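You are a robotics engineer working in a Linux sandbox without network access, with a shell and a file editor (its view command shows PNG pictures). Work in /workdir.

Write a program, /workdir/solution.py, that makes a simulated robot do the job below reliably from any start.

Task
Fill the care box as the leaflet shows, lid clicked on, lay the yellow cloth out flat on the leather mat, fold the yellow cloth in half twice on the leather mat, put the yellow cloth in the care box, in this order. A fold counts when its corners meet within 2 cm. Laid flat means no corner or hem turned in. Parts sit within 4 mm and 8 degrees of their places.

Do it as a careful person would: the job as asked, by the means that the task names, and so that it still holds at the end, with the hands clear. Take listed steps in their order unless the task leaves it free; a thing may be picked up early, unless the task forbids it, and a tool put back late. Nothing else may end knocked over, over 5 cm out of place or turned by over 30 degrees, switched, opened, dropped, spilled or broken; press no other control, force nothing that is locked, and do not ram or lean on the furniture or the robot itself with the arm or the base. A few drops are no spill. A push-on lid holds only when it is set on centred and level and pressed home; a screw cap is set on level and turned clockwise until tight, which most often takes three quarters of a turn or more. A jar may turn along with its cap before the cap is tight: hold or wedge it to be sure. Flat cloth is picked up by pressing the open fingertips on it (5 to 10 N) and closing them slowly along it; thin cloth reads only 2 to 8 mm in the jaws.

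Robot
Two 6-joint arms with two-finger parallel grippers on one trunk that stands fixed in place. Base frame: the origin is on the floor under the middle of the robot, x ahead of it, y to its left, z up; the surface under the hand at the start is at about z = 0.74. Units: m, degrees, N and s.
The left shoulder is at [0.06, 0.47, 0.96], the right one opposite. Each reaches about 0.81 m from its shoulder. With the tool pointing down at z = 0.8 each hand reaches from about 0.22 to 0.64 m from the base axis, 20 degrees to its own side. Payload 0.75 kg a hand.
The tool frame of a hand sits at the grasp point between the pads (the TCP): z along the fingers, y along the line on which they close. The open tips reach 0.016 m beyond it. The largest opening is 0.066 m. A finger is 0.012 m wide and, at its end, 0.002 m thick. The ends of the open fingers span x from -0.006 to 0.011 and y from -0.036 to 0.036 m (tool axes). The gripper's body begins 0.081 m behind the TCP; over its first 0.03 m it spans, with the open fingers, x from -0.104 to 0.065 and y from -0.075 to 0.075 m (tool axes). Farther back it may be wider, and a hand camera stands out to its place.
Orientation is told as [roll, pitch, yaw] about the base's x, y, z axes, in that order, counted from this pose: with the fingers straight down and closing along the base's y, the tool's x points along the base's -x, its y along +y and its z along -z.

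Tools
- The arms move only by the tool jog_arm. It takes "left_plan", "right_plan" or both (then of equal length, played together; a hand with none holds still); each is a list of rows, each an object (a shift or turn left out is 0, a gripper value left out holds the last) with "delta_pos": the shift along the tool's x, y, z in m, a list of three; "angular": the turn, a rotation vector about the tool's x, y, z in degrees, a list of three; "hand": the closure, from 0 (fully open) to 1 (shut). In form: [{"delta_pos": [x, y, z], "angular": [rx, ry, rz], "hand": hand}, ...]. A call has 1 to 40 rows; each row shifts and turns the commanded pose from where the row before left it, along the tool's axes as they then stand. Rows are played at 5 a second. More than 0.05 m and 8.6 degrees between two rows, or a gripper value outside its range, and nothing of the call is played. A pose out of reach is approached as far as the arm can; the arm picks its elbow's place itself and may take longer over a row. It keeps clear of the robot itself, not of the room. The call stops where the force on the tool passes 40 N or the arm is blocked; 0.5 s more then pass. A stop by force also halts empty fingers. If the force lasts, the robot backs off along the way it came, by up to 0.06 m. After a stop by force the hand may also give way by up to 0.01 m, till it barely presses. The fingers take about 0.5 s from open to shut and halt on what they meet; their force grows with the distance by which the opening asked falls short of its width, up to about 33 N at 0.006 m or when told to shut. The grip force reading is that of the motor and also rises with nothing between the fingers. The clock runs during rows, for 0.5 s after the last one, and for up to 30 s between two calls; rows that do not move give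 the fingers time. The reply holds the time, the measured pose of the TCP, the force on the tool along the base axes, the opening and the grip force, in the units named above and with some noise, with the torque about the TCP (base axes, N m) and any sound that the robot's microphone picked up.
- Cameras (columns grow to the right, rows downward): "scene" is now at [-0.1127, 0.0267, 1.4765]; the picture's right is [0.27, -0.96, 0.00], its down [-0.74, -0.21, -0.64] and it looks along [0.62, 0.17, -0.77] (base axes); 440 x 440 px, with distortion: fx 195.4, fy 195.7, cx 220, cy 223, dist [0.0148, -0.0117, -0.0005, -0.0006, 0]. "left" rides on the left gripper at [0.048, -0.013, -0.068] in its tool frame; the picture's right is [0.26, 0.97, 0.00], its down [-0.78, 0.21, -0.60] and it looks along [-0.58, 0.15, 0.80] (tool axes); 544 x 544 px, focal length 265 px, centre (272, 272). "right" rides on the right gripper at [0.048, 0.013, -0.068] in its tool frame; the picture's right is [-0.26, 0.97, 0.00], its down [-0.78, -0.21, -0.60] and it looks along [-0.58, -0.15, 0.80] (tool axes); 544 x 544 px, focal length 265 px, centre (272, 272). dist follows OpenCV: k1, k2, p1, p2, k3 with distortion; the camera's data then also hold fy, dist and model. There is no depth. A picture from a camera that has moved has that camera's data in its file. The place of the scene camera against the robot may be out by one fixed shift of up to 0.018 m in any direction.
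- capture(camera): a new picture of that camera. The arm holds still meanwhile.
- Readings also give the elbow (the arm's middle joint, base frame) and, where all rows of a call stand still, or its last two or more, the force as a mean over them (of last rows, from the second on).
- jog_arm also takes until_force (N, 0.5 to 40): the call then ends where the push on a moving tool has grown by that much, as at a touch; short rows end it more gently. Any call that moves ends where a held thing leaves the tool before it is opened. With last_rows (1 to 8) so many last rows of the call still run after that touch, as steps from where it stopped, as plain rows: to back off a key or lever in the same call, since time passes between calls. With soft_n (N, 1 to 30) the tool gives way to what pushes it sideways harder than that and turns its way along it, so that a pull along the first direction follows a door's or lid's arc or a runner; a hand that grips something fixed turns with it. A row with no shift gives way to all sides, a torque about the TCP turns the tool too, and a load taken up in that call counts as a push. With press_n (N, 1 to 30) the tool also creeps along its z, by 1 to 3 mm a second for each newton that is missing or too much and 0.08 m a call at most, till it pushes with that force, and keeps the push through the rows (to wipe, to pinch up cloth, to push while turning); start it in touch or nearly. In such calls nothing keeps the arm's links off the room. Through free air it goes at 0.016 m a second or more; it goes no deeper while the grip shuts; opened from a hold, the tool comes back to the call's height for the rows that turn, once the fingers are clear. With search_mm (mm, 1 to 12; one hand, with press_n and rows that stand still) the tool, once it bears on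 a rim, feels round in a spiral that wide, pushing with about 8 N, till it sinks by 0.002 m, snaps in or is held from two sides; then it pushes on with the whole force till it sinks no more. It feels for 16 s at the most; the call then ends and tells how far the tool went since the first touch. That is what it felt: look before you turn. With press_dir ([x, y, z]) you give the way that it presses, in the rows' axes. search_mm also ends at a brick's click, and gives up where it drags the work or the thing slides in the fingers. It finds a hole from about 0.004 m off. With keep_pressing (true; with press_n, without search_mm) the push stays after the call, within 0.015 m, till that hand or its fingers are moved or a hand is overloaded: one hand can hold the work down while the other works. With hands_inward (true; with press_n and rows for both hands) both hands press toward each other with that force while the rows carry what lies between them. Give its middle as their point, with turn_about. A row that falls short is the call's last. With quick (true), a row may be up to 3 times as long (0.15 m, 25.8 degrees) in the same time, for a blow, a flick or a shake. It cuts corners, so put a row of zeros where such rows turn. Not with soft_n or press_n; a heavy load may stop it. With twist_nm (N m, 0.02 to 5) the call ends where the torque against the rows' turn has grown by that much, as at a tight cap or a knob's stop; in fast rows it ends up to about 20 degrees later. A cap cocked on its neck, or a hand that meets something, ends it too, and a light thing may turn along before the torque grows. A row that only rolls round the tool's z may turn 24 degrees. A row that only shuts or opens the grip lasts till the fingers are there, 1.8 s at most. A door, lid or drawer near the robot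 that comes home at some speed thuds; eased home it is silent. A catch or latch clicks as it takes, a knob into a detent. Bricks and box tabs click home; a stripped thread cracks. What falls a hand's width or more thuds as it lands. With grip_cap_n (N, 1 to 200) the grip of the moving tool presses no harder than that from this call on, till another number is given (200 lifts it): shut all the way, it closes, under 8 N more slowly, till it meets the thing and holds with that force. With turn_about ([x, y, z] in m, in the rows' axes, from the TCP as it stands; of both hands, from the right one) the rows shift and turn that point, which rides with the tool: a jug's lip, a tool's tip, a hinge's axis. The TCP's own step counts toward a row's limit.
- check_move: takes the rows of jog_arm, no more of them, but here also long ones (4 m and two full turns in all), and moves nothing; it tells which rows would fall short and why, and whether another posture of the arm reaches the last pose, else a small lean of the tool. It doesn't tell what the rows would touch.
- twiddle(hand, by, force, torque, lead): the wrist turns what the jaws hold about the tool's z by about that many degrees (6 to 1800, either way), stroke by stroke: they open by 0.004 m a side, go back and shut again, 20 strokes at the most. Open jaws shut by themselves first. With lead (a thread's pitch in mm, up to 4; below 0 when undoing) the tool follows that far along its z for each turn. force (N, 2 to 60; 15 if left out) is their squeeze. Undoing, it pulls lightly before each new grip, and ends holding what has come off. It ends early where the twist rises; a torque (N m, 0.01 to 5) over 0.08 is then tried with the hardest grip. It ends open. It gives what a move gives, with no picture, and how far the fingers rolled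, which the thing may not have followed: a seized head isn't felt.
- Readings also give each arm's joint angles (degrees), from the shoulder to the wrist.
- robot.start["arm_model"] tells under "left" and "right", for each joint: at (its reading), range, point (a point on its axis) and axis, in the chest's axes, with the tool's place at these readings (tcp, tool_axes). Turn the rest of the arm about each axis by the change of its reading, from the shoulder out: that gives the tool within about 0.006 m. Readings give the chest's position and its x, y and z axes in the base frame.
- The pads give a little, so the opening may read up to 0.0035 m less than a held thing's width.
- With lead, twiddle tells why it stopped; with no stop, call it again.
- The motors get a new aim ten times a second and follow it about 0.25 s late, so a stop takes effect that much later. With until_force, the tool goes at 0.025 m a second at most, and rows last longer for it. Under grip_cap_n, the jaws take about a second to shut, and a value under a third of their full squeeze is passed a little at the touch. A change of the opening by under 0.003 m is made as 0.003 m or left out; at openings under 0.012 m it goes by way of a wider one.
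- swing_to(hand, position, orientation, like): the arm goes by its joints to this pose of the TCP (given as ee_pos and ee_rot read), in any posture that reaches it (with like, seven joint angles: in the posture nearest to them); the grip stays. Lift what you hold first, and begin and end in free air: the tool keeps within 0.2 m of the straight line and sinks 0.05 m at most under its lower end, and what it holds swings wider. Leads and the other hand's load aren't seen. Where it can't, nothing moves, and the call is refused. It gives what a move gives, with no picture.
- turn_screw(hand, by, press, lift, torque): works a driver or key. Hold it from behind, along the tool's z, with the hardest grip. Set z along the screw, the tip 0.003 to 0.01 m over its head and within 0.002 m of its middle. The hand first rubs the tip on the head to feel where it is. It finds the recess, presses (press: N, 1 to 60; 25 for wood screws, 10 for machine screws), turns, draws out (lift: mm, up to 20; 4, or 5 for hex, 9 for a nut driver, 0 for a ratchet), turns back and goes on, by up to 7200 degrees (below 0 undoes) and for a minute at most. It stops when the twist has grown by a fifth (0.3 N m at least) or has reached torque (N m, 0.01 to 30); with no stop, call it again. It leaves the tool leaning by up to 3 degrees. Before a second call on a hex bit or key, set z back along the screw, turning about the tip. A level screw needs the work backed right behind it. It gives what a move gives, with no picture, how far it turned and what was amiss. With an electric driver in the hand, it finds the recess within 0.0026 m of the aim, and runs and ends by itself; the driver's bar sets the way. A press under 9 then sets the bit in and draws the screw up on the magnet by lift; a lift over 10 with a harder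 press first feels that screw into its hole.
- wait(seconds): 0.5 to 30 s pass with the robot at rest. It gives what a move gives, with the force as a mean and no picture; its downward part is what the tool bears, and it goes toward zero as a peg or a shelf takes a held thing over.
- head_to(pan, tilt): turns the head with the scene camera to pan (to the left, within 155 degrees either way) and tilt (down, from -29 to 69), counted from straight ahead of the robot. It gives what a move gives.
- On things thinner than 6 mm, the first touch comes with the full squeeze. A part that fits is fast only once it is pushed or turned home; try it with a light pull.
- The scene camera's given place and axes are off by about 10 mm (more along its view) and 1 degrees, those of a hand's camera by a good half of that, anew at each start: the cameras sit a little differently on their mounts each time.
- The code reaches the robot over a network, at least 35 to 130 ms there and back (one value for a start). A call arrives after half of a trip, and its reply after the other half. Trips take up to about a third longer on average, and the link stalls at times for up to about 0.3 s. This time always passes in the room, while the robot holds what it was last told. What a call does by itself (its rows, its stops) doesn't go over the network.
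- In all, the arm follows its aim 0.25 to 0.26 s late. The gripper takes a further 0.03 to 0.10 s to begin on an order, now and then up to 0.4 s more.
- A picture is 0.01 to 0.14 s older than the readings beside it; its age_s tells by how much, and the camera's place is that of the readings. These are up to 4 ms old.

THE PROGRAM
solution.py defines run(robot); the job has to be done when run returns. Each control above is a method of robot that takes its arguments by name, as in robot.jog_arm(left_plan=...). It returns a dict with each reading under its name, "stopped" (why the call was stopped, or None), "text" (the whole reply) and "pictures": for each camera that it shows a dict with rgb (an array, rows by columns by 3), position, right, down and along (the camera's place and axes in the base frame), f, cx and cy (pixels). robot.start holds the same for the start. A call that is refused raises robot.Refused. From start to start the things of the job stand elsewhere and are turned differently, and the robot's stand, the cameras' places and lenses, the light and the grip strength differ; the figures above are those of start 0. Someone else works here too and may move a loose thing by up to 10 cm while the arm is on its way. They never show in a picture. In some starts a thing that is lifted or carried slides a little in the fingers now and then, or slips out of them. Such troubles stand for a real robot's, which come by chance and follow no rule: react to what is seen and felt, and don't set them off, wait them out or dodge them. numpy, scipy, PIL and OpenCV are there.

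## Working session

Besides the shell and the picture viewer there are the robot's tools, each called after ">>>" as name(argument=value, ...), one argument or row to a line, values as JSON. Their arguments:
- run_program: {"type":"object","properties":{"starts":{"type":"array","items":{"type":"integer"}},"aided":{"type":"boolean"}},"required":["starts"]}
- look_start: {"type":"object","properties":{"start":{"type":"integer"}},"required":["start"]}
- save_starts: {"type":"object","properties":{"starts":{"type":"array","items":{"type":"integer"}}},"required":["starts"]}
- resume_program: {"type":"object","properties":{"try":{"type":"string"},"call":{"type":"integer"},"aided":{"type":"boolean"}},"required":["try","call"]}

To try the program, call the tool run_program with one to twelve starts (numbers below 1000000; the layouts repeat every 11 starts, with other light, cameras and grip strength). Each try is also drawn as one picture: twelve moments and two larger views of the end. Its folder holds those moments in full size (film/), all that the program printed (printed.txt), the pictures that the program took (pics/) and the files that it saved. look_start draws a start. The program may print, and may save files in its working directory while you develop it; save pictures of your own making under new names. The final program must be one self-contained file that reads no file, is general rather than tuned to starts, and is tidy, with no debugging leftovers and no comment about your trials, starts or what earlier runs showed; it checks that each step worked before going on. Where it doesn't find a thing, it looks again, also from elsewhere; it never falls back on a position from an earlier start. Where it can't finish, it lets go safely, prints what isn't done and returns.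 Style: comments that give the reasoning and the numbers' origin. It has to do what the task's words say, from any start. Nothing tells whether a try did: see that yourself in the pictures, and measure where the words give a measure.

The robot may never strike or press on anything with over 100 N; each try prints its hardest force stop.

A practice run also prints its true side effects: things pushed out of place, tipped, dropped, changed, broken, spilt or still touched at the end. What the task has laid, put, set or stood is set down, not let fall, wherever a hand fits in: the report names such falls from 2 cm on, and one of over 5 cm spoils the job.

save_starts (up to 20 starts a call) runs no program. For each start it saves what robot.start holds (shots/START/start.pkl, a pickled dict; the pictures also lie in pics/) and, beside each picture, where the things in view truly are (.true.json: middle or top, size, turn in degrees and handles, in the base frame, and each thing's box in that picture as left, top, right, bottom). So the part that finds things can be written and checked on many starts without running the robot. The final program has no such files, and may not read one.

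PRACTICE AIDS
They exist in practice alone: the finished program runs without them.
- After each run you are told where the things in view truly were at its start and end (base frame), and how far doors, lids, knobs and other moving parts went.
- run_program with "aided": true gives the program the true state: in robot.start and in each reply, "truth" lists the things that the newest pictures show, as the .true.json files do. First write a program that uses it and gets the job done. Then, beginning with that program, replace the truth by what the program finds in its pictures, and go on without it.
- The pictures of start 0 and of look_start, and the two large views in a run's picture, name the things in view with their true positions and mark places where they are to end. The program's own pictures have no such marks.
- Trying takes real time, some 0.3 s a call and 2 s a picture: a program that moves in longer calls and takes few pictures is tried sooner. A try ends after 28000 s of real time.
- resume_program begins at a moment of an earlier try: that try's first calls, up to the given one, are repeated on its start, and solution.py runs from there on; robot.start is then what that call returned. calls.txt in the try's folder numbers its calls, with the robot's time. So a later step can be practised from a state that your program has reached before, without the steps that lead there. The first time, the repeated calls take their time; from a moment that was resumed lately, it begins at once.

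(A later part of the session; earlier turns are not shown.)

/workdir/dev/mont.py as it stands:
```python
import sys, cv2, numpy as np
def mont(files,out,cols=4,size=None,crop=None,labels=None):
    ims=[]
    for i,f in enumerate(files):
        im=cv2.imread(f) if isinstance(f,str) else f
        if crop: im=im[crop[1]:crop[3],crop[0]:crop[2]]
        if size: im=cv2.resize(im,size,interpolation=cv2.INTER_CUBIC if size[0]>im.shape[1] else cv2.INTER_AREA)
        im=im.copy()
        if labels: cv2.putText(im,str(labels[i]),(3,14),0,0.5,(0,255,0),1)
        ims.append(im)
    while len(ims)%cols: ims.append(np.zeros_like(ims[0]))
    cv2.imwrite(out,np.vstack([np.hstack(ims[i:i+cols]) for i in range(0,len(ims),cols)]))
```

```bash
cd /workdir; ls; ls src dev; wc -l src/*.py; cat dev/ex.py; cat dev/lib.py; cat dev/t_all.py; cat solution.py
```

```text
dev
pics
runs
shots
solution.py
src
start0
dev:
__pycache__
base.py
boxgeo.py
cal
cal_edges.pkl
cal_old
cn.sh
ex.py
fing.py
fit1.py
fit2.py
fit3.py
ik2.py
kin.py
lg.py
lib.py
ls.py
m.png
m1.png
m2.png
m3.png
mont.py
ortho.py
ov.py
pm.py
pv.py
queue.txt
sag.py
t_all.py
t_box.py
t_c.py
t_cal.py
t_cal2.py
t_cal3.py
t_drag.py
t_f.py
t_flip.py
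t_i.py
t_id.py
t_id2.py
t_id3.py
t_in.py
t_items.py
t_k.py
t_k2.py
t_kit.py
t_l.py
t_o.py
t_p.py
t_q.py
t_r.py
t_reg.py
t_s.py
t_x.py
t_z.py
tv.py

src:
a_geometry.py
b_motion.py
c_vision.py
d_things.py
d_tparts.py
e_survey.py
f_eyes.py
g_cloth_vision.py
h_kit.py
i_cloth.py
    99 src/a_geometry.py
   283 src/b_motion.py
   257 src/c_vision.py
    85 src/d_things.py
   197 src/d_tparts.py
   107 src/e_survey.py
   151 src/f_eyes.py
   106 src/g_cloth_vision.py
   385 src/h_kit.py
   365 src/i_cloth.py
  2035 total
"""dev harness: Body+Eyes with logging, and state kept for resume_program"""
import sys; sys.path.insert(0,'/workdir/dev')
from lib import *
import lib,os,re,traceback
START=int(re.search(r'start(\d+)',os.getcwd()).group(1)) if 'start' in os.getcwd() else -1
class Rec:
    def __init__(s,robot): s.r=robot; s.start=robot.start; s.Refused=robot.Refused; s.pics=[]; s.state=robot.start; s.truth=None; s.tag=''; s.n=0; s.last={}
    def capture(s,camera):
        r=s.r.capture(camera=camera); s.n+=1; pic=r['pictures'][camera]; pic['cam']=camera; pic['tag']=s.tag or ' '.join(f.name for f in traceback.extract_stack()[-5:-2] if f.name not in('go','run','shoot'))[-22:]; pic['n']=s.n
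        pic['state']={k:v for k,v in s.state.items() if k not in('pictures','truth','text')}
        pic['truth']=s.truth=r.get('truth'); s.pics.append(pic); return r
    def __getattr__(s,k):
        f=getattr(s.r,k)
        def g(**a):
            s.n+=1; s.state=f(**a)
            if s.state.get('stopped') and 'until_force' not in a and 'search_mm' not in a: note('STOP',s.n,s.state['stopped'].split(';')[0][8:90])
            odd=[l for l in s.state.get('text','').split('\n') if l and not l.startswith(('left','right','chest','head','time','heard','stopped'))]
            if odd and not s.state.get('stopped'): note('TEXT',odd,[k for k in s.state if not k.startswith(('left','right','chest','head','t','pic','stopped'))])
            if s.state.get('heard'): note('HEARD',s.n,s.state['heard'])
            return s.state
        return g
def calstate(e): return dict(off={h:e.body.arms[h].offsets for h in HANDS},cams={n:(c.error,c.grey,getattr(c,'mount',None)) for n,c in e.cameras.items()},fingers={n:c.fingers for n,c in e.cameras.items()},mat=e.mat,box=e.box)
def restore(c,arms,cams):
    for h in HANDS: arms[h].offsets=c['off'][h]
    for n,(a,b,m) in c['cams'].items(): cams[n].error=a; cams[n].grey=b; cams[n].mount=m
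    for n,f in c.get('fingers',{}).items(): cams[n].fingers=f
class LBody(Body):
    def play(s,plans,**o):
        before={h:s.reading(h) for h in plans}; cmd={h:s.command[h] for h in plans}
        r=Body.play(s,plans,**o)
        s.__dict__.setdefault('log',[]).extend(dict(h=h,n=s.robot.n,cmd=cmd[h],before=before[h],read=s.reading(h),o=o,stop=r,rows=len(plans[h])) for h in plans)
        return r
    def settle(s,*hands,**k):
        n=s.robot.n; m0=[s.aim[h][0]-s.pose(h)[0] for h in hands]; Body.settle(s,*hands,**k)
        s.__dict__.setdefault('slog',[]).extend((h,s.robot.n-n,m,s.aim[h][0]-s.pose(h)[0],k) for h,m in zip(hands,m0))
class X:
    def __init__(s,robot,survey=False):
        s0=pickle.load(open('/workdir/shots/0/start.pkl','rb'))
        if len(robot.start.get('pictures',{}))<3:
            st=dict(robot.start)
            if 'left_ee_pos' not in st: st=dict(robot.wait(seconds=0.5))
            st['arm_model']=s0['arm_model']; st['pictures']=s0['pictures']; robot.start=st
        s.r=REC[0]=Rec(robot); lib.print=note; s.b=LBody(s.r); s.e=Eyes(s.b); f=f'/workdir/dev/cal/{START}.pkl'
        if os.path.exists(f) and not survey:
            c=pickle.load(open(f,'rb')); restore(c,s.b.arms,s.e.cameras); s.e.mat=c['mat']; s.e.box=c['box']
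            for h in HANDS: s.b.resync(h)
            s.b.park() if robot.start['time']==0 else 0
            if robot.start['time']==0: s.b.state=s.r.head_to(pan=12,tilt=53)
        else:
            s.e.survey(); pickle.dump(calstate(s.e),open(f,"wb"))
    def cap(s,cam,tag=''):
        s.r.tag=tag; v=View(s.r.capture(camera=cam)['pictures'][cam],s.e.cameras[cam]); s.r.tag=''; return v
    def T(s,name): return T(s.r.truth,name)
    def cloth(s,tag=''):
        s.cap('scene',tag); c=s.T('yellow cloth'); C=np.array(c['own_corners'])
        print(s.r.n,tag,'cloth',(C*1000).round().astype(int).tolist(),c.get('lies_open'),c.get('top_z'),{k:v for k,v in c.items() if k not in('own_corners','lies_open','top_z','name','corners','box','centre')} or '')
        s.off=s.e.mat[:3]-np.array([0.455,0.195+0.05*(START%11==8),0.742]); return C+s.off[:C.shape[1]]
    def st(s,h,tag=''):
        S=s.b.state; print(s.r.n,tag,h,'t',S['time'],'tip',s.b.fingertips(h),'F',S[h+'_wrist_force'],'w',S[h+'_width'],S[h+'_finger_force'],{k:v for k,v in S.items() if not k.startswith(('left','right','chest','head','t','pic','stopped'))} or '')
    def save(s): pickle.dump({'pics':s.r.pics,'start':s.r.start,'cal':calstate(s.e),'log':s.b.__dict__.get('log'),'slog':s.b.__dict__.get('slog')},open('data.pkl','wb'))
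    def P(s,h,tip,yaw,least=0,R=None,level=False):
        tip=np.array(tip,float); R=s.b.arms[h].leaning(tip,yaw,level,least) if R is None else R; return tip-TIP*R[:,2],R
def main(go,**k):
    def run(robot):
        x=X(robot,**k)
        try: go(x)
        except Exception as e: note(traceback.format_exc()); print(repr(e))
        finally: x.save()
    return run
def pinch(x,h,p,yaw,w=0.036,zt=0.741,press=6,n=6,cap=False,R=None,least=0,roll=0,sweep=0,soft=None,tag='',gcap=200,wend=0.0):
    b=x.b; A=b.arms[h]; A.REACH=0.575; pos,R=x.P(h,at_height(p,zt),yaw,R=R,level=True,least=least); del A.REACH
    R=R@rot([np.radians(roll-sweep),0,0]); cx=0.004-0.0045*np.clip(R[2,0]/0.15,-1,1); pos=at_height(p,zt)-TIP*R[:,2]-cx*R[:,0]
    b.travel(h,pos+0.03*UP,R,opening=w); b.move(h,(pos+0.012*UP,R),step=0.02); b.settle(h,within=0.001,tries=3)
    b.move(h,(pos+0.001*UP,R),step=0.01)
    o=dict(press_n=press,press_dir=(R.T@-UP).tolist())
    if soft: o['soft_n']=soft
    b.play({h:[{}]*5},**o)
    a=b.pose(h)[1]; t0=b.fingertips(h)+cx*a[:,0]; F=b.state[h+'_wrist_force'][2]
    if cap==True: x.cap(h,'pressed')
    o.pop('soft_n',0); w0=b.width(h)
    rows=[{'hand':float(1-(wend+(w0-wend)*(1-k/n))/MAX_OPEN)} for k in range(1,n+1)]; o['grip_cap_n']=gcap
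    if sweep:
        for r in rows[:n*2//3]: r['angular']=[2*sweep/(n*2//3),0,0]
        o['turn_about']=[0,0,TIP]
    if b.play({h:rows},**o): b.play({h:[rows[-1],{}]},**o)
    a2=b.pose(h)[1]
    print(x.r.n,tag,h[0],'tilt %.0f roll %.1f>%.1f'%(attitude_parts(R)[1],-np.degrees(a[2,1]),-np.degrees(a2[2,1])),(1000*(t0-at_height(p,zt))).round().astype(int),'F',F,'W',b.width(h),b.state[h+'_finger_force'])
    if cap: x.cap(h,tag or 'closed')
    return 0.0007<b.width(h)<0.025
def tipdir(x,view,c,z=0.742,r=0.03):
    """dev: direction in which the corner at c points, from the cloth mask"""
    a=np.arange(0,360,3.); P=at_height(c,z)+r*np.stack([heading(t) for t in a]); m=sample(view.mask('cloth'),view.project(P))
    v=(m[:,None]*np.stack([heading(t) for t in a])).sum(0); return bearing(-v),m.mean()*360
def pickyaw(x,h,p,d):
    out=x.b.arms[h].outward(p); return min((d+180,d),key=lambda y:abs(wrap(y-out))-(40 if y==d+180 else 0))
def release(x,hands,w=0.03,up=0.05):
    b=x.b; b.set_opening(hands,w,3)
    b.play({h:b.rows(h,b.line(h,b.aim[h],(b.aim[h][0]+up*UP,b.aim[h][1]),0.015)) for h in hands})

def getcorner(x,h,c,dist=0.22):
    v=x.e.look(h,at_height(c,0.742),dist); cs=seen_corners(v,Area.around(c,0.12,0.0007),0.742)
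    k=min(cs,key=lambda k:norm((k.tip-at_height(c,0.742))[:2])); print('corner',k.tip,[round(bearing(a)) for a in k.hems],np.round(k.lengths,3)); return k
def hempinch(x,h,k,i,w=0.05,along=None,inn=0.012,**o):
    p=k.tip+(along or w/2+0.009)*k.hems[i]+inn*k.hems[1-i]; yaw=bearing(k.hems[i])+90; out=x.b.arms[h].outward(p)
    yaw=out+wrap(yaw-out,180); return pinch(x,h,p,yaw,w=w,**o)
def two(x,xx,z,yc,d,yl=0,yr=0): return {'left':x.P('left',[xx,yc+d/2,z],yl),'right':x.P('right',[xx,yc-d/2,z],yr)}

def mk(C,i):
    """corner object from true corners"""
    t=at_height(C[i],0.743); return Corner(t,[unit(at_height(C[(i+d)%4]-C[i],0)) for d in(1,-1)],[.3,.3])
def top(x,tag,c=(0.41,0.19),dist=0.42):
    x.b.park('right'); x.r.tag=tag; v=x.e.look('left',at_height(c,0.74),dist,yaw=0,tilt=-8); x.r.tag=''; return v
def slide(x,h,p0,p1,zt=0.744,press=4,w=0.0,yaw=None,tag=''):
    b=x.b; A=b.arms[h]; A.REACH=0.57; p0=at_height(p0,zt); p1=at_height(p1,zt)
    yaw=A.outward(p0) if yaw is None else yaw
    far=max((p0,p1),key=lambda p:norm((p-A.shoulder)[:2])); R=A.leaning(far,yaw,w>0); del A.REACH
    cx=0.004-0.0045*np.clip(R[2,0]/0.15,-1,1); pos=p0-TIP*R[:,2]-cx*R[:,0]
    b.travel(h,pos+0.03*UP,R,opening=w); b.move(h,(pos+0.008*UP,R),step=0.02); b.settle(h,within=0.002,tries=2); b.move(h,(pos+0.001*UP,R),step=0.01)
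    o=dict(press_n=press,press_dir=(R.T@-UP).tolist()); n=int(np.ceil(norm(p1-p0)/0.006))
    b.play({h:[{}]*3+[{'delta_pos':(R.T@(p1-p0)/n).tolist()}]*n},**o)
    t=b.fingertips(h)+cx*R[:,0]; print(x.r.n,tag,'slide miss',(1000*(t-p1)).round(),b.state[h+'_wrist_force'])
    b.shift(h,0.03*UP,step=0.015)
def nextjob():
    f='/workdir/dev/queue.txt'; L=[l for l in open(f).read().split('\n') if l.strip()]
    open(f,'w').write('\n'.join(L[1:])); print('JOB',L[0]); return eval('dict(%s)'%L[0])
def laydown(x,hands,v,theta,L=0.135,end=0.012,drag=0.0,log=True,top=0.165,back=0,th0=0):
    """hands hold a crest; lift, then lay down moving along v"""
    b=x.b; p0={h:(b.fingertips(h),b.pose(h)[1]) for h in hands}; ax=np.cross(UP,v)
    def at(d,z,th=0):
        g={}
        for h in hands:
            R=rot(np.radians(th)*ax)@p0[h][1]; g[h]=(p0[h][0]+(d-back*(z!=top or d!=0))*v+z*UP-TIP*R[:,2],R)
        return g
    def go(*way,step):
        if len(hands)==2: b.move_both(*way,step=step)
        else: b.move(hands[0],*[w[hands[0]] for w in way],step=step)
    go(at(0,top),step=0.015)
    if log: x.cloth('up')
    go(at(1e-6,top-0.005,th0),*[at(0.01+(L+drag-0.01)*t,L+(end-L)*t,th0+(theta-th0)*t) for t in np.linspace(0,1,6)],step=0.012)
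    print('lag',[((b.aim[h][0]-b.pose(h)[0])*1000).round().tolist() for h in hands],[b.width(h) for h in hands])
    if log: x.cloth('down')
def letgo(x,hands,w=0.02,back=0.04):
    b=x.b; b.set_opening(hands,w,3)
    b.play({h:b.rows(h,b.line(h,b.aim[h],(b.aim[h][0]-back*b.aim[h][1][:,2],b.aim[h][1]),0.012)) for h in hands})
def gaps(C,pairs): print('gaps',[((C[i]-C[j])[:2]*1000).round().astype(int).tolist() for i,j in pairs])
def scoop(x,h,p,d,lean=45,w=0.025,run=0.035,before=0.012,press=5,zt=0.742,flip=False,cap=True,close=True,step=0.004,spin=0,tag=''):
    """lower finger slides on the mat along d, starting `before` ahead of edge point p"""
    b=x.b; d=unit(at_height(d,0)); out=b.arms[h].outward(p); yaw=out+wrap(bearing(d)+90-out,180)+180*flip
    R=attitude(yaw+spin,lean,bearing(d)); s=-np.sign(R[2,1])
    off=np.array([0.004,s*(w/2+0.002),TIP]); pos=at_height(p,zt)-before*d-R@off
    b.travel(h,pos+0.02*UP,R,opening=w); b.move(h,(pos+0.008*UP,R),step=0.02); b.settle(h,within=0.002,tries=2); b.move(h,(pos+0.001*UP,R),step=0.01)
    o=dict(press_n=press,press_dir=(R.T@-UP).tolist()); n=int(np.ceil(run/step))
    b.play({h:[{}]*3+[{'delta_pos':(R.T@d*run/n).tolist()}]*n},**o)
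    a,A=b.pose(h); print('scoop',tag,((a+A@off-at_height(p,zt))*1000).round(),b.state[h+'_wrist_force'])
    if cap: x.cap(h,tag)
    if not close: return
    n=4; b.play({h:[{'hand':float(1-w*(1-k/n)/MAX_OPEN),'delta_pos':[0,s*w/2/n*0.9,0]} for k in range(1,n+1)]+[{}]}); print('W',b.width(h)); b.resync(h)

def quiet(x):
    x.cap('scene','q'); return np.array(x.T('yellow cloth')['own_corners'])+x.e.mat[:3]-np.array([0.455,0.195+0.05*(START%11==8),0.742])
def edgegrip(x,h,p,d,w=0.044,gap=0.004,pin=0.0,press=8,zt=0.743,roll=1.5,gcap=5,n=6,flip=False,lean=0,cap=True,tag=''):
    """outer finger on the mat `gap` outside edge point p, inner finger on the cloth; d points inward"""
    b=x.b; A=b.arms[h]; d=unit(at_height(d,0)); out=A.outward(p); yaw=out+wrap(bearing(d)+90-out,180)+180*flip
    c=at_height(p,zt)+(w/2-gap)*d; A.REACH=0.575; R=A.leaning(c,yaw,True,lean); del A.REACH
    R=rot(np.radians(-roll)*np.cross(UP,d))@R; cx=0.004-0.0045*np.clip(R[2,0]/0.15,-1,1); pos=c-TIP*R[:,2]-cx*R[:,0]
    b.travel(h,pos+0.03*UP,R,opening=w); b.move(h,(pos+0.012*UP,R),step=0.02); b.settle(h,within=0.001,tries=3); b.move(h,(pos+0.001*UP,R),step=0.01)
    o=dict(press_n=press,press_dir=(R.T@-UP).tolist()); b.play({h:[{}]*5},**o); t0=b.fingertips(h)+cx*R[:,0]
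    if cap: x.cap(h,'pressed')
    w0=b.width(h); rows=[{'hand':float(1-w0*(1-k/n)/MAX_OPEN),'delta_pos':(R.T@d*pin*w/2/n).tolist()} for k in range(1,n+1)]; o['grip_cap_n']=gcap
    if b.play({h:rows+[{}]},**o): b.play({h:[{'hand':1.0},{}]},**o)
    print(x.r.n,tag,h[0],'tilt %.0f'%attitude_parts(R)[1],(1000*(t0-c)).round(),'moved',(1000*(b.fingertips(h)+cx*R[:,0]-t0)@d).round(),'W',b.width(h),b.state[h+'_finger_force'])
    if cap: x.cap(h,'closed')
    return 0.0007<b.width(h)<0.025
def carry(x,h,p1,R1,height,n=10,step=0.015):
    b=x.b; p0,R0=b.fingertips(h),b.pose(h)[1]; way=[]; rv=rot_vec(R1@R0.T)
    for t in np.linspace(0,1,n+1)[1:]:
        R=rot(rv*t)@R0; p=p0+(p1-p0)*(1-np.cos(np.pi*t))/2+height*np.sin(np.pi*t)*UP; way.append((p-TIP*R[:,2],R))
    return way
def spin(x,h,c0,c1,yaw0,by,w=0.066,press=4,zt=0.75):
    b=x.b; R=attitude(yaw0); pos=at_height(c0,zt)+TIP*UP-0.004*R[:,0]
    b.travel(h,pos+0.03*UP,R,opening=w); b.move(h,(pos+0.008*UP,R),step=0.02); b.settle(h,within=0.002,tries=2); b.move(h,(pos,R),step=0.01)
    n=int(np.ceil(max(abs(by)/6,norm(np.subtract(c1,c0)[:2])/0.006))); rows=[{}]*3; d=at_height(np.subtract(c1,c0),0)/n
    for k in range(n): rows.append({'delta_pos':(attitude(yaw0+by*k/n).T@d).tolist(),'angular':[0,0,-by/n]})
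    b.play({h:rows},press_n=press); print('spin',b.fingertips(h),np.round(attitude_parts(b.pose(h)[1])),b.state[h+'_wrist_force'])
    b.shift(h,0.04*UP,step=0.015)
import sys,pickle,time,glob
import builtins
REC=[None]
def note(*a):
    with open('notes.txt','a') as f: builtins.print(REC[0].n if REC[0] else '',*a,file=f)
def probe(tag):
    r=REC[0]; r.tag='probe'; r.capture(camera='scene'); r.tag=''
    c=[o for o in r.truth or [] if o['name']=='yellow cloth']
    if c: note('   P',tag,(np.array(c[0]['own_corners'])*1000).round().astype(int).tolist(),c[0].get('lies_open'))
for f in sorted(glob.glob('/workdir/src/[a-y]_*.py')): exec(compile(open(f).read(),f,'exec'))
np.set_printoptions(precision=3,suppress=True,linewidth=200)
sys.path.insert(0,'/workdir/dev')
from mont import mont
def load(run): return pickle.load(open(glob.glob(f'/workdir/runs/{run}/data.pkl')[0],'rb'))
def T(truth,name): return [o for o in truth if o['name']==name][0]
def rd(st,h): return np.array(st[h+'_ee_pos']),Rotation.from_euler('xyz',st[h+'_ee_rot'],degrees=True).as_matrix()@FINGERS_DOWN
def setup(d):
    st=d['start']; arms={h:Arm(h,st) for h in HANDS}
    cams={h:Camera(st['pictures'][h],arms[h],rd(st,h)) for h in HANDS}; cams['scene']=Camera(st['pictures']['scene'])
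    return arms,cams
def draw(view,pts=(),scale=2,cols=((0,255,0),(0,0,255),(255,0,0),(255,255,0))):
    im=cv2.resize(np.clip(view.rgb[...,::-1],0,255).astype(np.uint8),None,fx=scale,fy=scale,interpolation=cv2.INTER_CUBIC)
    for P,c in zip(pts,cols):
        for p in np.reshape(P,(-1,2)):
            if np.all(abs(p)<2000): cv2.circle(im,tuple(np.round(((p+0.5)*scale-0.5)*16).astype(int)),int(12*scale**0.5),c,-1,cv2.LINE_AA,4)
    return im
def views(run):
    d=load(run); arms,cams=setup(d); c=d['cal']
    for h in HANDS: arms[h].offsets=c['off'][h]
    for n,(a,b,m) in c['cams'].items(): cams[n].error=a; cams[n].grey=b; cams[n].mount=m
    for h in HANDS:
        P=[p for p in d['pics'][:18] if p['cam']==h]
        if len(P)>5: cams[h].fingers=cv2.dilate(np.float32(np.max([p['rgb'] for p in P],0).mean(2)<0.5*cams[h].grey[2]),np.ones((9,9)))
    return d,(lambda i:View(d['pics'][i],cams[d['pics'][i]['cam']]))

def tpose(d,i,name,start):
    t=[o for o in d['pics'][i]['truth'] if o['name']==name]
    if not t: return None
    t=t[0]; m=d['cal']['mat']; p=at_height(t['centre'],t['foot_top_z'][1])-[0.455,0.195+0.05*(start%11==8),0.742]
    return np.r_[placed(m,p),t['yaw']+m[3],t['tilt'],0]

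def tpose_(t,d,start):
    m=d['cal']['mat']; return placed(m,at_height(t['centre'],t['foot_top_z'][1])-[0.455,0.195+0.05*(start%11==8),0.742])
from ex import *
def tr(x,tag):
    """true corners by the newest picture"""
    if not x.r.truth: return
    c=[o for o in x.r.truth if o['name']=='yellow cloth']
    if not c: return note('TRUE',tag,'unseen')
    c=c[0]; C=np.array(c['own_corners'])
    g=lambda i,j:((C[i]-C[j])[:2]*1000).round().astype(int).tolist()
    note('TRUE',tag,(C*1000).round().astype(int).tolist(),c.get('lies_open'),c.get('top_z'),'' if tag=='flat' else [g(0,3),g(1,2)]+([] if tag=='once' else [g(0,1),g(3,2)]))
def kit(x):
    k=Kit(x.b,x.e)
    for part in (TIN,LID,BRUSH):
        k.fill(part); note('IN',part.name)
    x.b.park(); note('KIT DONE')
def cloth(x,first=0,last=9):
    c=Cloth(x.b,x.e); s=None
    if first<=0: s=c.lay_out(); tr(x,'flat')
    if first<=1<=last: s=c.fold_once(s or c.look(c.middle,0.42)); tr(x,'once')
    if first<=2<=last: s=c.fold_twice(s or c.look(c.middle,0.34,0.001)); tr(x,'twice')
    if first<=3<=last: c.stow(s or c.look(c.middle+[0,0.07,0],0.28,0.004)); tr(x,'in')
    x.b.park()
import sys; sys.path.insert(0,'/workdir/dev')
from t_all import *
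def go(x):
    kit(x); cloth(x)
run=main(go,survey=True)
```

```bash
cd /workdir; cat src/i_cloth.py
```

```text
# ----------------------------------------------------------------------------
# Handling the cloth
# ----------------------------------------------------------------------------
PRESS_REACH = 0.575      # a hand that presses needs some bend left in its arm
GATHER = 0.044           # the least opening that raises a pleat: narrower, the cloth stays flat


class Cloth:
    """Lays the cloth out, folds it twice and puts it into the box."""

    def __init__(self, body, eyes):
        self.body, self.eyes = body, eyes
        self.z = eyes.mat[2] + 0.001
        # The cloth's place: on the mat's near right part, where both hands reach its sides.
        self.middle = at_height(eyes.mat, self.z) - [0.025, 0.01, 0]

    # -- single moves ------------------------------------------------------------
    def carried(self, hand, point, yaw):
        """The most upright pose with the fingertips at a point."""
        return at_tips(point, self.body.arms[hand].leaning(np.asarray(point), yaw))

    def touching(self, hand, point, yaw, least=0.0, level=True):
        """The pose with the fingertips' lowest edge on a point."""
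        axes = self.body.arms[hand].leaning(point, yaw, level, least, PRESS_REACH)
        pos, axes = at_tips(point, axes)
        return pos + 0.0045 * np.clip(axes[2, 0] / 0.15, -1, 1) * axes[:, 0], axes

    def come_down(self, hand, pose, opening, within=0.001):
        body = self.body
        body.travel(hand, *raised(pose, 0.03), opening=opening)
        body.move(hand, raised(pose, 0.012), step=0.02)
        body.settle(hand, within=within, tries=3)
        if body.move(hand, raised(pose, 0.001), step=0.01):
            raise Miss("the fingers met something hard")

    def holds(self, hand):
        return 0.0007 < self.body.width(hand) < 0.025

    def pinch(self, hand, pose, opening=GATHER, force=7, squeeze=5):
        """Presses the open fingertips on the cloth and closes them slowly."""
        body = self.body
        self.come_down(hand, pose, opening)
        body.press(hand, force, [{}] * 5)
        note("   pinch", hand, (1000 * (body.pose(hand)[0] - pose[0])).round(1), round(attitude_parts(pose[1])[1]))
        rows = [{"hand": float(1 - w / MAX_OPEN)} for w in np.linspace(body.width(hand), 0, 7)[1:]]
        if body.press(hand, force, rows + [{}], grip_cap_n=squeeze):     # a pleat that settles reads as a slip
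            body.press(hand, force, [{"hand": 1.0}, {}], grip_cap_n=squeeze)
        note("   width", body.width(hand))
        return self.holds(hand)

    def rub(self, hand, force, *way, step=0.006):
        """Presses on where the hand stands, and goes on pressing through some poses."""
        body, poses = self.body, []
        for pose in way:
            poses += body.line(hand, poses[-1] if poses else body.aim[hand], pose, step, turn=6)
        body.press(hand, force, [{}] * 3 + body.rows(hand, poses))

    def carry(self, *way, step=0.02):
        """Moves the hands that hold the cloth through {hand: pose} way points."""
        body, hands = self.body, list(way[0])
        if len(hands) == 2:
            stopped = body.move_both(*way, step=step)
        else:
            stopped = body.move(hands[0], *(goal[hands[0]] for goal in way), step=step)
        if stopped or not all(self.holds(hand) for hand in hands):
            raise Miss("the cloth slipped")

    def let_go(self, hands, opening, back, rise=0.05):
        """Opens the fingers slowly, draws them out along their length, and rises upright."""
        body, plans = self.body, {}
        body.set_opening(hands, opening, 3)
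        for hand in hands:
            start = pos, axes = body.aim[hand]
            out = pos - back * axes[:, 2], axes
            above = self.carried(hand, out[0] + axes @ PAD + rise * UP, attitude_parts(axes)[0])
            plans[hand] = body.rows(hand, body.line(hand, start, out, 0.01) + body.line(hand, out, above, 0.02))
        body.play(plans)
        body.set_opening(hands, MAX_OPEN, grip_cap_n=200)

    def set_down(self, places, pull=0.0):
        """Undoes pinches.  `places` gives each hand's point and the way to its free end of cloth.

        The free end hangs from the fingers, so the hand lands moving away from it.  Then
        the fingers open under pressure, and the outer one draws the pleat flat.
        """
        body, landing, plans = self.body, {}, {}
        for hand, (point, outward) in places.items():
            axes = body.arms[hand].leaning(point - 0.012 * outward * np.sign(outward @ (body.arms[hand].shoulder - point)), attitude_parts(body.aim[hand][1])[0], reach=PRESS_REACH)
            landing[hand] = at_tips(point - 0.012 * outward + 0.002 * UP, axes)
        self.carry({hand: (pos + 0.012 * places[hand][1] + 0.02 * UP, axes) for hand, (pos, axes) in landing.items()})
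        body.settle(*places, within=0.003)
        self.carry(landing, step=0.008)
        for hand, (pos, axes) in landing.items():
            outward, slope = places[hand][1], abs(axes[2, 1])
            drawn = pos + (0.012 + pull) * outward
            widths = np.linspace(0, GATHER, 7)[1:]
            poses = [(pos + t * (drawn - pos), axes) for t in (0, 0, 0, 0.5, 1)]
            poses += [(drawn + w / 2 * (outward + slope * UP), axes) for w in widths]
            plans[hand] = body.rows(hand, poses) + [{}]
            for row, width in zip(plans[hand][5:], widths):
                row["hand"] = 1 - width / MAX_OPEN
        if body.play(plans, press_n=4):         # opening reads as a slip
            body.set_opening(list(places), GATHER, 2)
        note("   set down", [(1000 * (body.pose(h)[0] - body.aim[h][0])).round().tolist() + [round(1000 * body.fingertips(h)[2])] for h in places])
        body.play({hand: body.rows(hand, body.line(hand, body.aim[hand], raised(body.aim[hand], 0.05), 0.015)) for hand in places})
        body.set_opening(list(places), MAX_OPEN, grip_cap_n=200)

    # -- looking -----------------------------------------------------------------
    def rough_look(self):
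        return Sheet([self.eyes.overview()], Area((0.22, -0.45), (0.72, 0.68), 0.003), self.z + 0.005)

    def look(self, target, distance, height=0.0):
        """The outline from two sides, so that the fingers hide none of it."""
        self.body.park("right")
        views = [self.eyes.look("left", target - [0.1 * distance, 0, 0], 1.14 * distance, -105, tilt=12),
                 self.eyes.look("left", target, distance, 0, tilt=-4)]
        return Sheet([view for view in views if view], Area.around(target, 0.6 * distance, 0.001), self.z + height)

    def close_look(self, hand, place, within):
        """The corner nearest to a place, seen from above by the hand that is to pinch it."""
        for turn in (0, -50, 50):
            view = self.eyes.look(hand, place, 0.22, self.body.arms[hand].outward(place) + turn)
            found = seen_corners(view, Area.around(place, 0.12, 0.0007), self.z) if view else []
            found = [corner for corner in found if norm(corner.tip - place) < within]
            if found:
                return min(found, key=lambda corner: norm(corner.tip - place))
        return None

    def corners(self, hand, target):
        """The corners that lie low: these show at the same place from two sides."""
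        found, out = [], self.body.arms[hand].outward(target)
        for turn in (-75, 0, 75):
            view = self.eyes.look(hand, target, 0.32, out + turn)
            found += seen_corners(view, Area.around(target, 0.27, 0.001), self.z) if view else []
        note("   seen", [((1000 * c.tip[:2]).round().tolist(), [round(bearing(h)) for h in c.hems], np.round(c.lengths, 3).tolist()) for c in found])
        return [corner for corner in found if sum(norm(corner.tip - other.tip) < 0.008 for other in found) > 1]

    # -- laying out --------------------------------------------------------------
    def pinch_corner(self, hand, corner, toward):
        """Gathers the hem that runs most nearly `toward`, right beside the corner."""
        body = self.body
        hem, other = sorted(corner.hems, key=lambda hem: -hem @ toward)
        point = corner.tip + (GATHER / 2 + 0.009) * hem + 0.012 * other
        out = body.arms[hand].outward(point)
        pose = self.touching(hand, point, out + wrap(bearing(hem) + 90 - out, 180))
        return body.arms[hand].reaches(*pose) and self.pinch(hand, pose)

    def draw_out(self, corner):
        """Drags a corner along the table's near edge, so that the cloth trails to its right."""
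        hand = "right"
        corner = self.close_look(hand, corner.tip, 0.015)
        if corner is None or not self.pinch_corner(hand, corner, heading(-90)):
            raise Miss("a corner of the cloth was not gripped")
        start = self.body.fingertips(hand)
        goal = np.array([0.325, start[1] + 0.19, self.z])
        yaw = attitude_parts(self.body.aim[hand][1])[0]
        way = [(at_height(start, self.z + 0.03), yaw), (goal + [0.005, -0.09, 0.03], 0), (goal + 0.03 * UP, 0)]
        self.carry(*({hand: self.carried(hand, point, yaw)} for point, yaw in way))
        self.set_down({hand: (goal, heading(90))})
        return goal + [-0.012, GATHER + 0.009, 0]

    def spread(self, left, right):
        """Lifts the cloth by two neighbouring corners and lays it on the mat, towards the robot."""
        body = self.body
        body.park()
        right = self.close_look("right", right, 0.02)
        body.park()
        left = self.close_look("left", left, 0.05)
        if left is None or right is None:
            raise Miss("a corner of the cloth was lost from sight")
        if not (self.pinch_corner("left", left, right.tip - left.tip)
                and self.pinch_corner("right", right, left.tip - right.tip)):
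            raise Miss("a corner of the cloth was not gripped")
        apart = CLOTH_SIDE - 2 * (GATHER + 0.009) - 0.004        # what the two pleats leave of the hem
        edge = self.middle - [CLOTH_SIDE / 2, 0.005, 0]

        def both(ahead, height, aside=0.0):
            return {hand: self.carried(hand, edge + [ahead, aside + side * apart / 2, height], 0)
                    for hand, side in zip(HANDS, (1, -1))}

        aside = (left.tip[1] + right.tip[1]) / 2 - edge[1]
        probe("pinched")
        self.carry({hand: raised(body.aim[hand], 0.05) for hand in HANDS},
                   both(0.065, 0.26, 0.8 * aside), both(0.105, 0.38, 0.45 * aside), both(0.245, 0.34), step=0.025)
        probe("hanging")
        self.carry(both(0.285, 0.26), both(0.195, 0.17), both(0.085, 0.06), both(0.025, 0.028))
        self.set_down({hand: (edge + [0.012, side * apart / 2, 0], heading(90 * side)) for hand, side in zip(HANDS, (1, -1))})

    def stroke_poses(self, hand, *points):
        """Poses of the shut fingertips on some points, all with the lean that the farthest needs."""
        arm = self.body.arms[hand]
        farthest = max(points, key=lambda point: norm(point - arm.shoulder))
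        pos, axes = self.touching(hand, farthest, arm.outward(farthest), level=False)
        return [(pos + point - farthest, axes) for point in points]

    def stroke(self, hand, start, end):
        """Smooths outwards, more lightly than the other hand holds."""
        start, end = self.stroke_poses(hand, start, end)
        self.come_down(hand, start, 0.0, within=0.003)
        self.rub(hand, 3, raised(end, 0.001), step=0.008)
        self.body.shift(hand, 0.03 * UP, step=0.015)

    def smooth(self, square):
        """Slides the cloth to its place with both hands.  Then one holds it while the other smooths."""
        body, half = self.body, CLOTH_SIDE / 2

        def spot(x, y):
            return self.middle + [x, y, 0]

        near, ways = half - 0.03, {}
        for hand, side in zip(HANDS, (1, -1)):
            ways[hand] = self.stroke_poses(hand, placed(square, [-near, side * 0.095]), spot(-near, side * 0.095))
            self.come_down(hand, ways[hand][0], 0.0, within=0.003)
        count = 1 + int(max(norm(end[0] - start[0]) for start, end in ways.values()) / 0.006)
        body.play({hand: [{}] * 3 + body.rows(hand, body.line(hand, body.aim[hand], raised(end, 0.001), 1, count=count))
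                   for hand, (_, end) in ways.items()}, press_n=4)
        body.press("right", 9, [{}] * 4, keep_pressing=True)
        pos, axes = body.aim["left"]
        self.rub("left", 3, (pos + [0, 0.06, 0], axes), step=0.008)
        body.shift("left", 0.03 * UP, step=0.015)
        self.stroke("left", spot(0.06, 0.06), spot(half, half))
        self.stroke("left", spot(0.06, -0.105), spot(half + 0.005, -0.125))
        body.shift("right", 0.03 * UP, step=0.015)
        hold = self.stroke_poses("left", spot(0.06, 0.08))[0]
        self.come_down("left", hold, 0.0, within=0.003)
        body.press("left", 9, [{}] * 5, keep_pressing=True)
        self.stroke("right", spot(-0.08, -0.075), spot(-half, -half))
        body.shift("left", 0.03 * UP, step=0.015)
        body.set_opening(HANDS, MAX_OPEN)

    def turn_out(self, square, index, gap):
        """Lifts the cloth behind a corner that is turned in, so that the corner drops open."""
        body, arm = self.body, self.body.arms["left"]
        outward = unit(about_z(square[3]) @ CORNER_WAYS[index])
        depth = np.clip(2 * gap + 0.035, 0.085, 0.15)
        point = placed(square, CORNER_WAYS[index] * CLOTH_SIDE / 2) - depth * outward
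        yaw = arm.outward(point)
        if not self.pinch("left", self.touching("left", point, yaw), 0.055):
            raise Miss("the cloth was not gripped")
        self.carry(*({"left": self.carried("left", point + height * UP - back * outward, yaw)}
                     for back, height in ((0, depth + 0.01), (0.02, depth - 0.02), (0.7 * depth, 0.02))), step=0.015)
        self.let_go(["left"], 0.04, 0.0)

    def flatten(self):
        """Returns the cloth's outline once it lies flat in its place, or None."""
        smoothed = False
        for _ in range(7):
            sheet = self.look(self.middle, 0.42)
            square, gaps = sheet.square()
            note("sheet", round(sheet.share, 3), sheet.sides, (1000 * gaps).round(), (1000 * (square[:3] - self.middle))[:2].round(), square[3].round(1))
            probe("")
            if smoothed and max(gaps) < 0.012:
                return sheet
            if smoothed:
                self.turn_out(square, gaps.argmax(), max(gaps))
            else:
                self.smooth(square)
            smoothed = not smoothed
        return sheet

    def lay_out(self):
        lead = None
        for _ in range(8):
            sheet = self.rough_look()
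            note("rough", sheet.centre, round(sheet.share, 2))
            if sheet.share > 0.7:
                return self.flatten()
            corners = self.corners("right", sheet.centre)
            if lead is None:
                lead = self.draw_out(min(corners, key=lambda corner: corner.tip[0]))
                continue
            partners = [corner.tip for corner in corners if 0.19 < norm(corner.tip - lead) < 0.32]
            if not partners:
                raise Trouble("no partner")
            self.spread(lead, min(partners, key=lambda tip: tip[0]))
            lead = None
        raise Trouble("the cloth does not lie flat")

    # -- folding -----------------------------------------------------------------
    def fold_once(self, sheet):
        """Lifts the cloth by the middles of its sides, and lays the two hanging halves down together."""
        body, corners = self.body, sheet.corners
        middles = {"right": (corners[0] + corners[1]) / 2, "left": (corners[2] + corners[3]) / 2}
        left = unit(middles["left"] - middles["right"])
        near = np.cross(UP, left)
        spots = {"left": sheet.edge(middles["left"], left) - 0.011 * left,
                 "right": sheet.edge(middles["right"], -left) + 0.011 * left}
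        note("spots", spots)
        if not (self.pinch("left", self.touching("left", spots["left"], bearing(-left)))
                and self.pinch("right", self.touching("right", spots["right"], bearing(left), 24))):
            raise Miss("the cloth's sides were not gripped")
        held = {hand: (body.fingertips(hand), body.pose(hand)[1]) for hand in HANDS}

        def both(nearer, height, lean):
            turn = rot(np.radians(lean) * np.cross(UP, near))
            return {hand: (tips + nearer * near + height * UP - TIP * turn @ axes[:, 2], turn @ axes)
                    for hand, (tips, axes) in held.items()}

        self.carry(both(0, 0.165, 0), step=0.015)
        self.carry(both(-0.05, 0.16, 20), *(both(0.125 * t - 0.04, 0.135 - 0.119 * t, 20 + 25 * t)
                                            for t in np.linspace(0, 1, 6)), step=0.012)
        self.let_go(HANDS, 0.02, 0.025)
        sheet = self.look(self.middle, 0.34, 0.001)
        note("once", round(sheet.share, 3), sheet.sides, sheet.diagonals, (1000 * sheet.corners[:, :2]).round().tolist())
        return sheet

    def fold_twice(self, sheet):
        """Takes both layers at the right end and lays them on the left end."""
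        body, left = self.body, sheet.left
        end = sheet.edge(sheet.corners[1] - 0.07 * sheet.ahead, -left)
        pos, axes = self.touching("left", end + (GATHER / 2 - 0.004) * left, sheet.yaw)
        turn = rot(np.radians(1.5) * sheet.ahead)      # the outer finger, on the mat, is a little lower
        if not self.pinch("left", (pos + TIP * (axes - turn @ axes)[:, 2], turn @ axes), force=8):
            raise Miss("the cloth's end was not gripped")
        start, axes = body.fingertips("left"), body.pose("left")[1]
        goal = sheet.edge(sheet.corners[2] - 0.06 * sheet.ahead, left) - 0.035 * left + 0.014 * UP
        way = []
        for t in np.linspace(0.1, 1, 10):
            turned = rot(-np.radians(45) * t * sheet.ahead) @ axes
            tips = start + (goal - start) * (1 - np.cos(np.pi * t)) / 2 + 0.08 * np.sin(np.pi * t) * UP
            way.append({"left": (tips - TIP * turned[:, 2], turned)})
        self.carry(*way, step=0.015)
        self.let_go(["left"], 0.03, 0.04)
        sheet = self.look(sheet.centre + 0.07 * left, 0.28, 0.004)
        note("twice", round(sheet.share, 3), sheet.sides, sheet.diagonals, (1000 * sheet.corners[:, :2]).round().tolist())
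        return sheet

    # -- into the box ------------------------------------------------------------
    def turn_round(self, sheet, place):
        """Turns the folded cloth under the open fingertips, so that its spine faces the box."""
        first = -125 + sheet.yaw
        self.come_down("left", at_tips(sheet.centre + 0.003 * UP, attitude(first)), MAX_OPEN, within=0.002)
        self.rub("left", 3, *(at_tips(sheet.centre + t * (place - sheet.centre) + 0.004 * UP, attitude(first + t * (55 - first)))
                              for t in (0.5, 1)))
        self.body.shift("left", 0.04 * UP, step=0.015)

    def stow(self, sheet):
        body = self.body
        tray = placed(self.eyes.find_box(), [*TRAY, BOX_FLOOR - BOX_HEIGHT])
        place = np.array([tray[0], self.middle[1], sheet.centre[2]])
        self.turn_round(sheet, place)
        sheet = self.look(place, 0.28, 0.004)
        note("turned", round(sheet.share, 3), sheet.sides, sheet.diagonals, (1000 * sheet.corners[:, :2]).round().tolist())
        # The lower finger slides along the mat under the spine.
        spine, opening = at_height(sheet.edge(sheet.centre, sheet.left), self.z - 0.001), 0.035
        axes = attitude(sheet.yaw, 45, sheet.yaw - 90)
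        pos, axes = at_tips(spine + 0.008 * sheet.left - (opening / 2 + 0.002) * axes[:, 1] * np.sign(-axes[2, 1]), axes)
        self.come_down("left", (pos, axes), opening, within=0.002)
        self.rub("left", 5, (pos - 0.028 * sheet.left + 0.001 * UP, axes), step=0.004)
        body.resync("left")
        pos = body.aim["left"][0]
        rows = body.rows("left", body.line("left", (pos, axes), (pos + 0.45 * opening * axes[:, 1] * np.sign(-axes[2, 1]), axes), 1, count=4))
        for row, width in zip(rows, np.linspace(opening, 0, 5)[1:]):
            row["hand"] = 1 - width / MAX_OPEN
        body.play({"left": rows + [{}]})
        note("   scoop", body.width("left"))
        if not self.holds("left"):
            raise Miss("the folded cloth was not gripped")
        body.resync("left")
        way = [([tray[0], spine[1] + 0.02, self.z + 0.042], 45), (tray + [0, -0.05, 0.04], 45),
               (tray + [0, 0.02, 0.035], 38), (tray + [0, 0.062, 0.017], 25)]
        self.carry(*({"left": at_tips(point, attitude(0, lean, -90))} for point, lean in way), step=0.015)
        self.let_go(["left"], 0.025, 0.025)
        sheet = self.look(tray, 0.28, 0.008)
        note("stowed", round(sheet.share, 3), sheet.sides, sheet.diagonals, (1000 * sheet.corners[:, :2]).round().tolist())
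```

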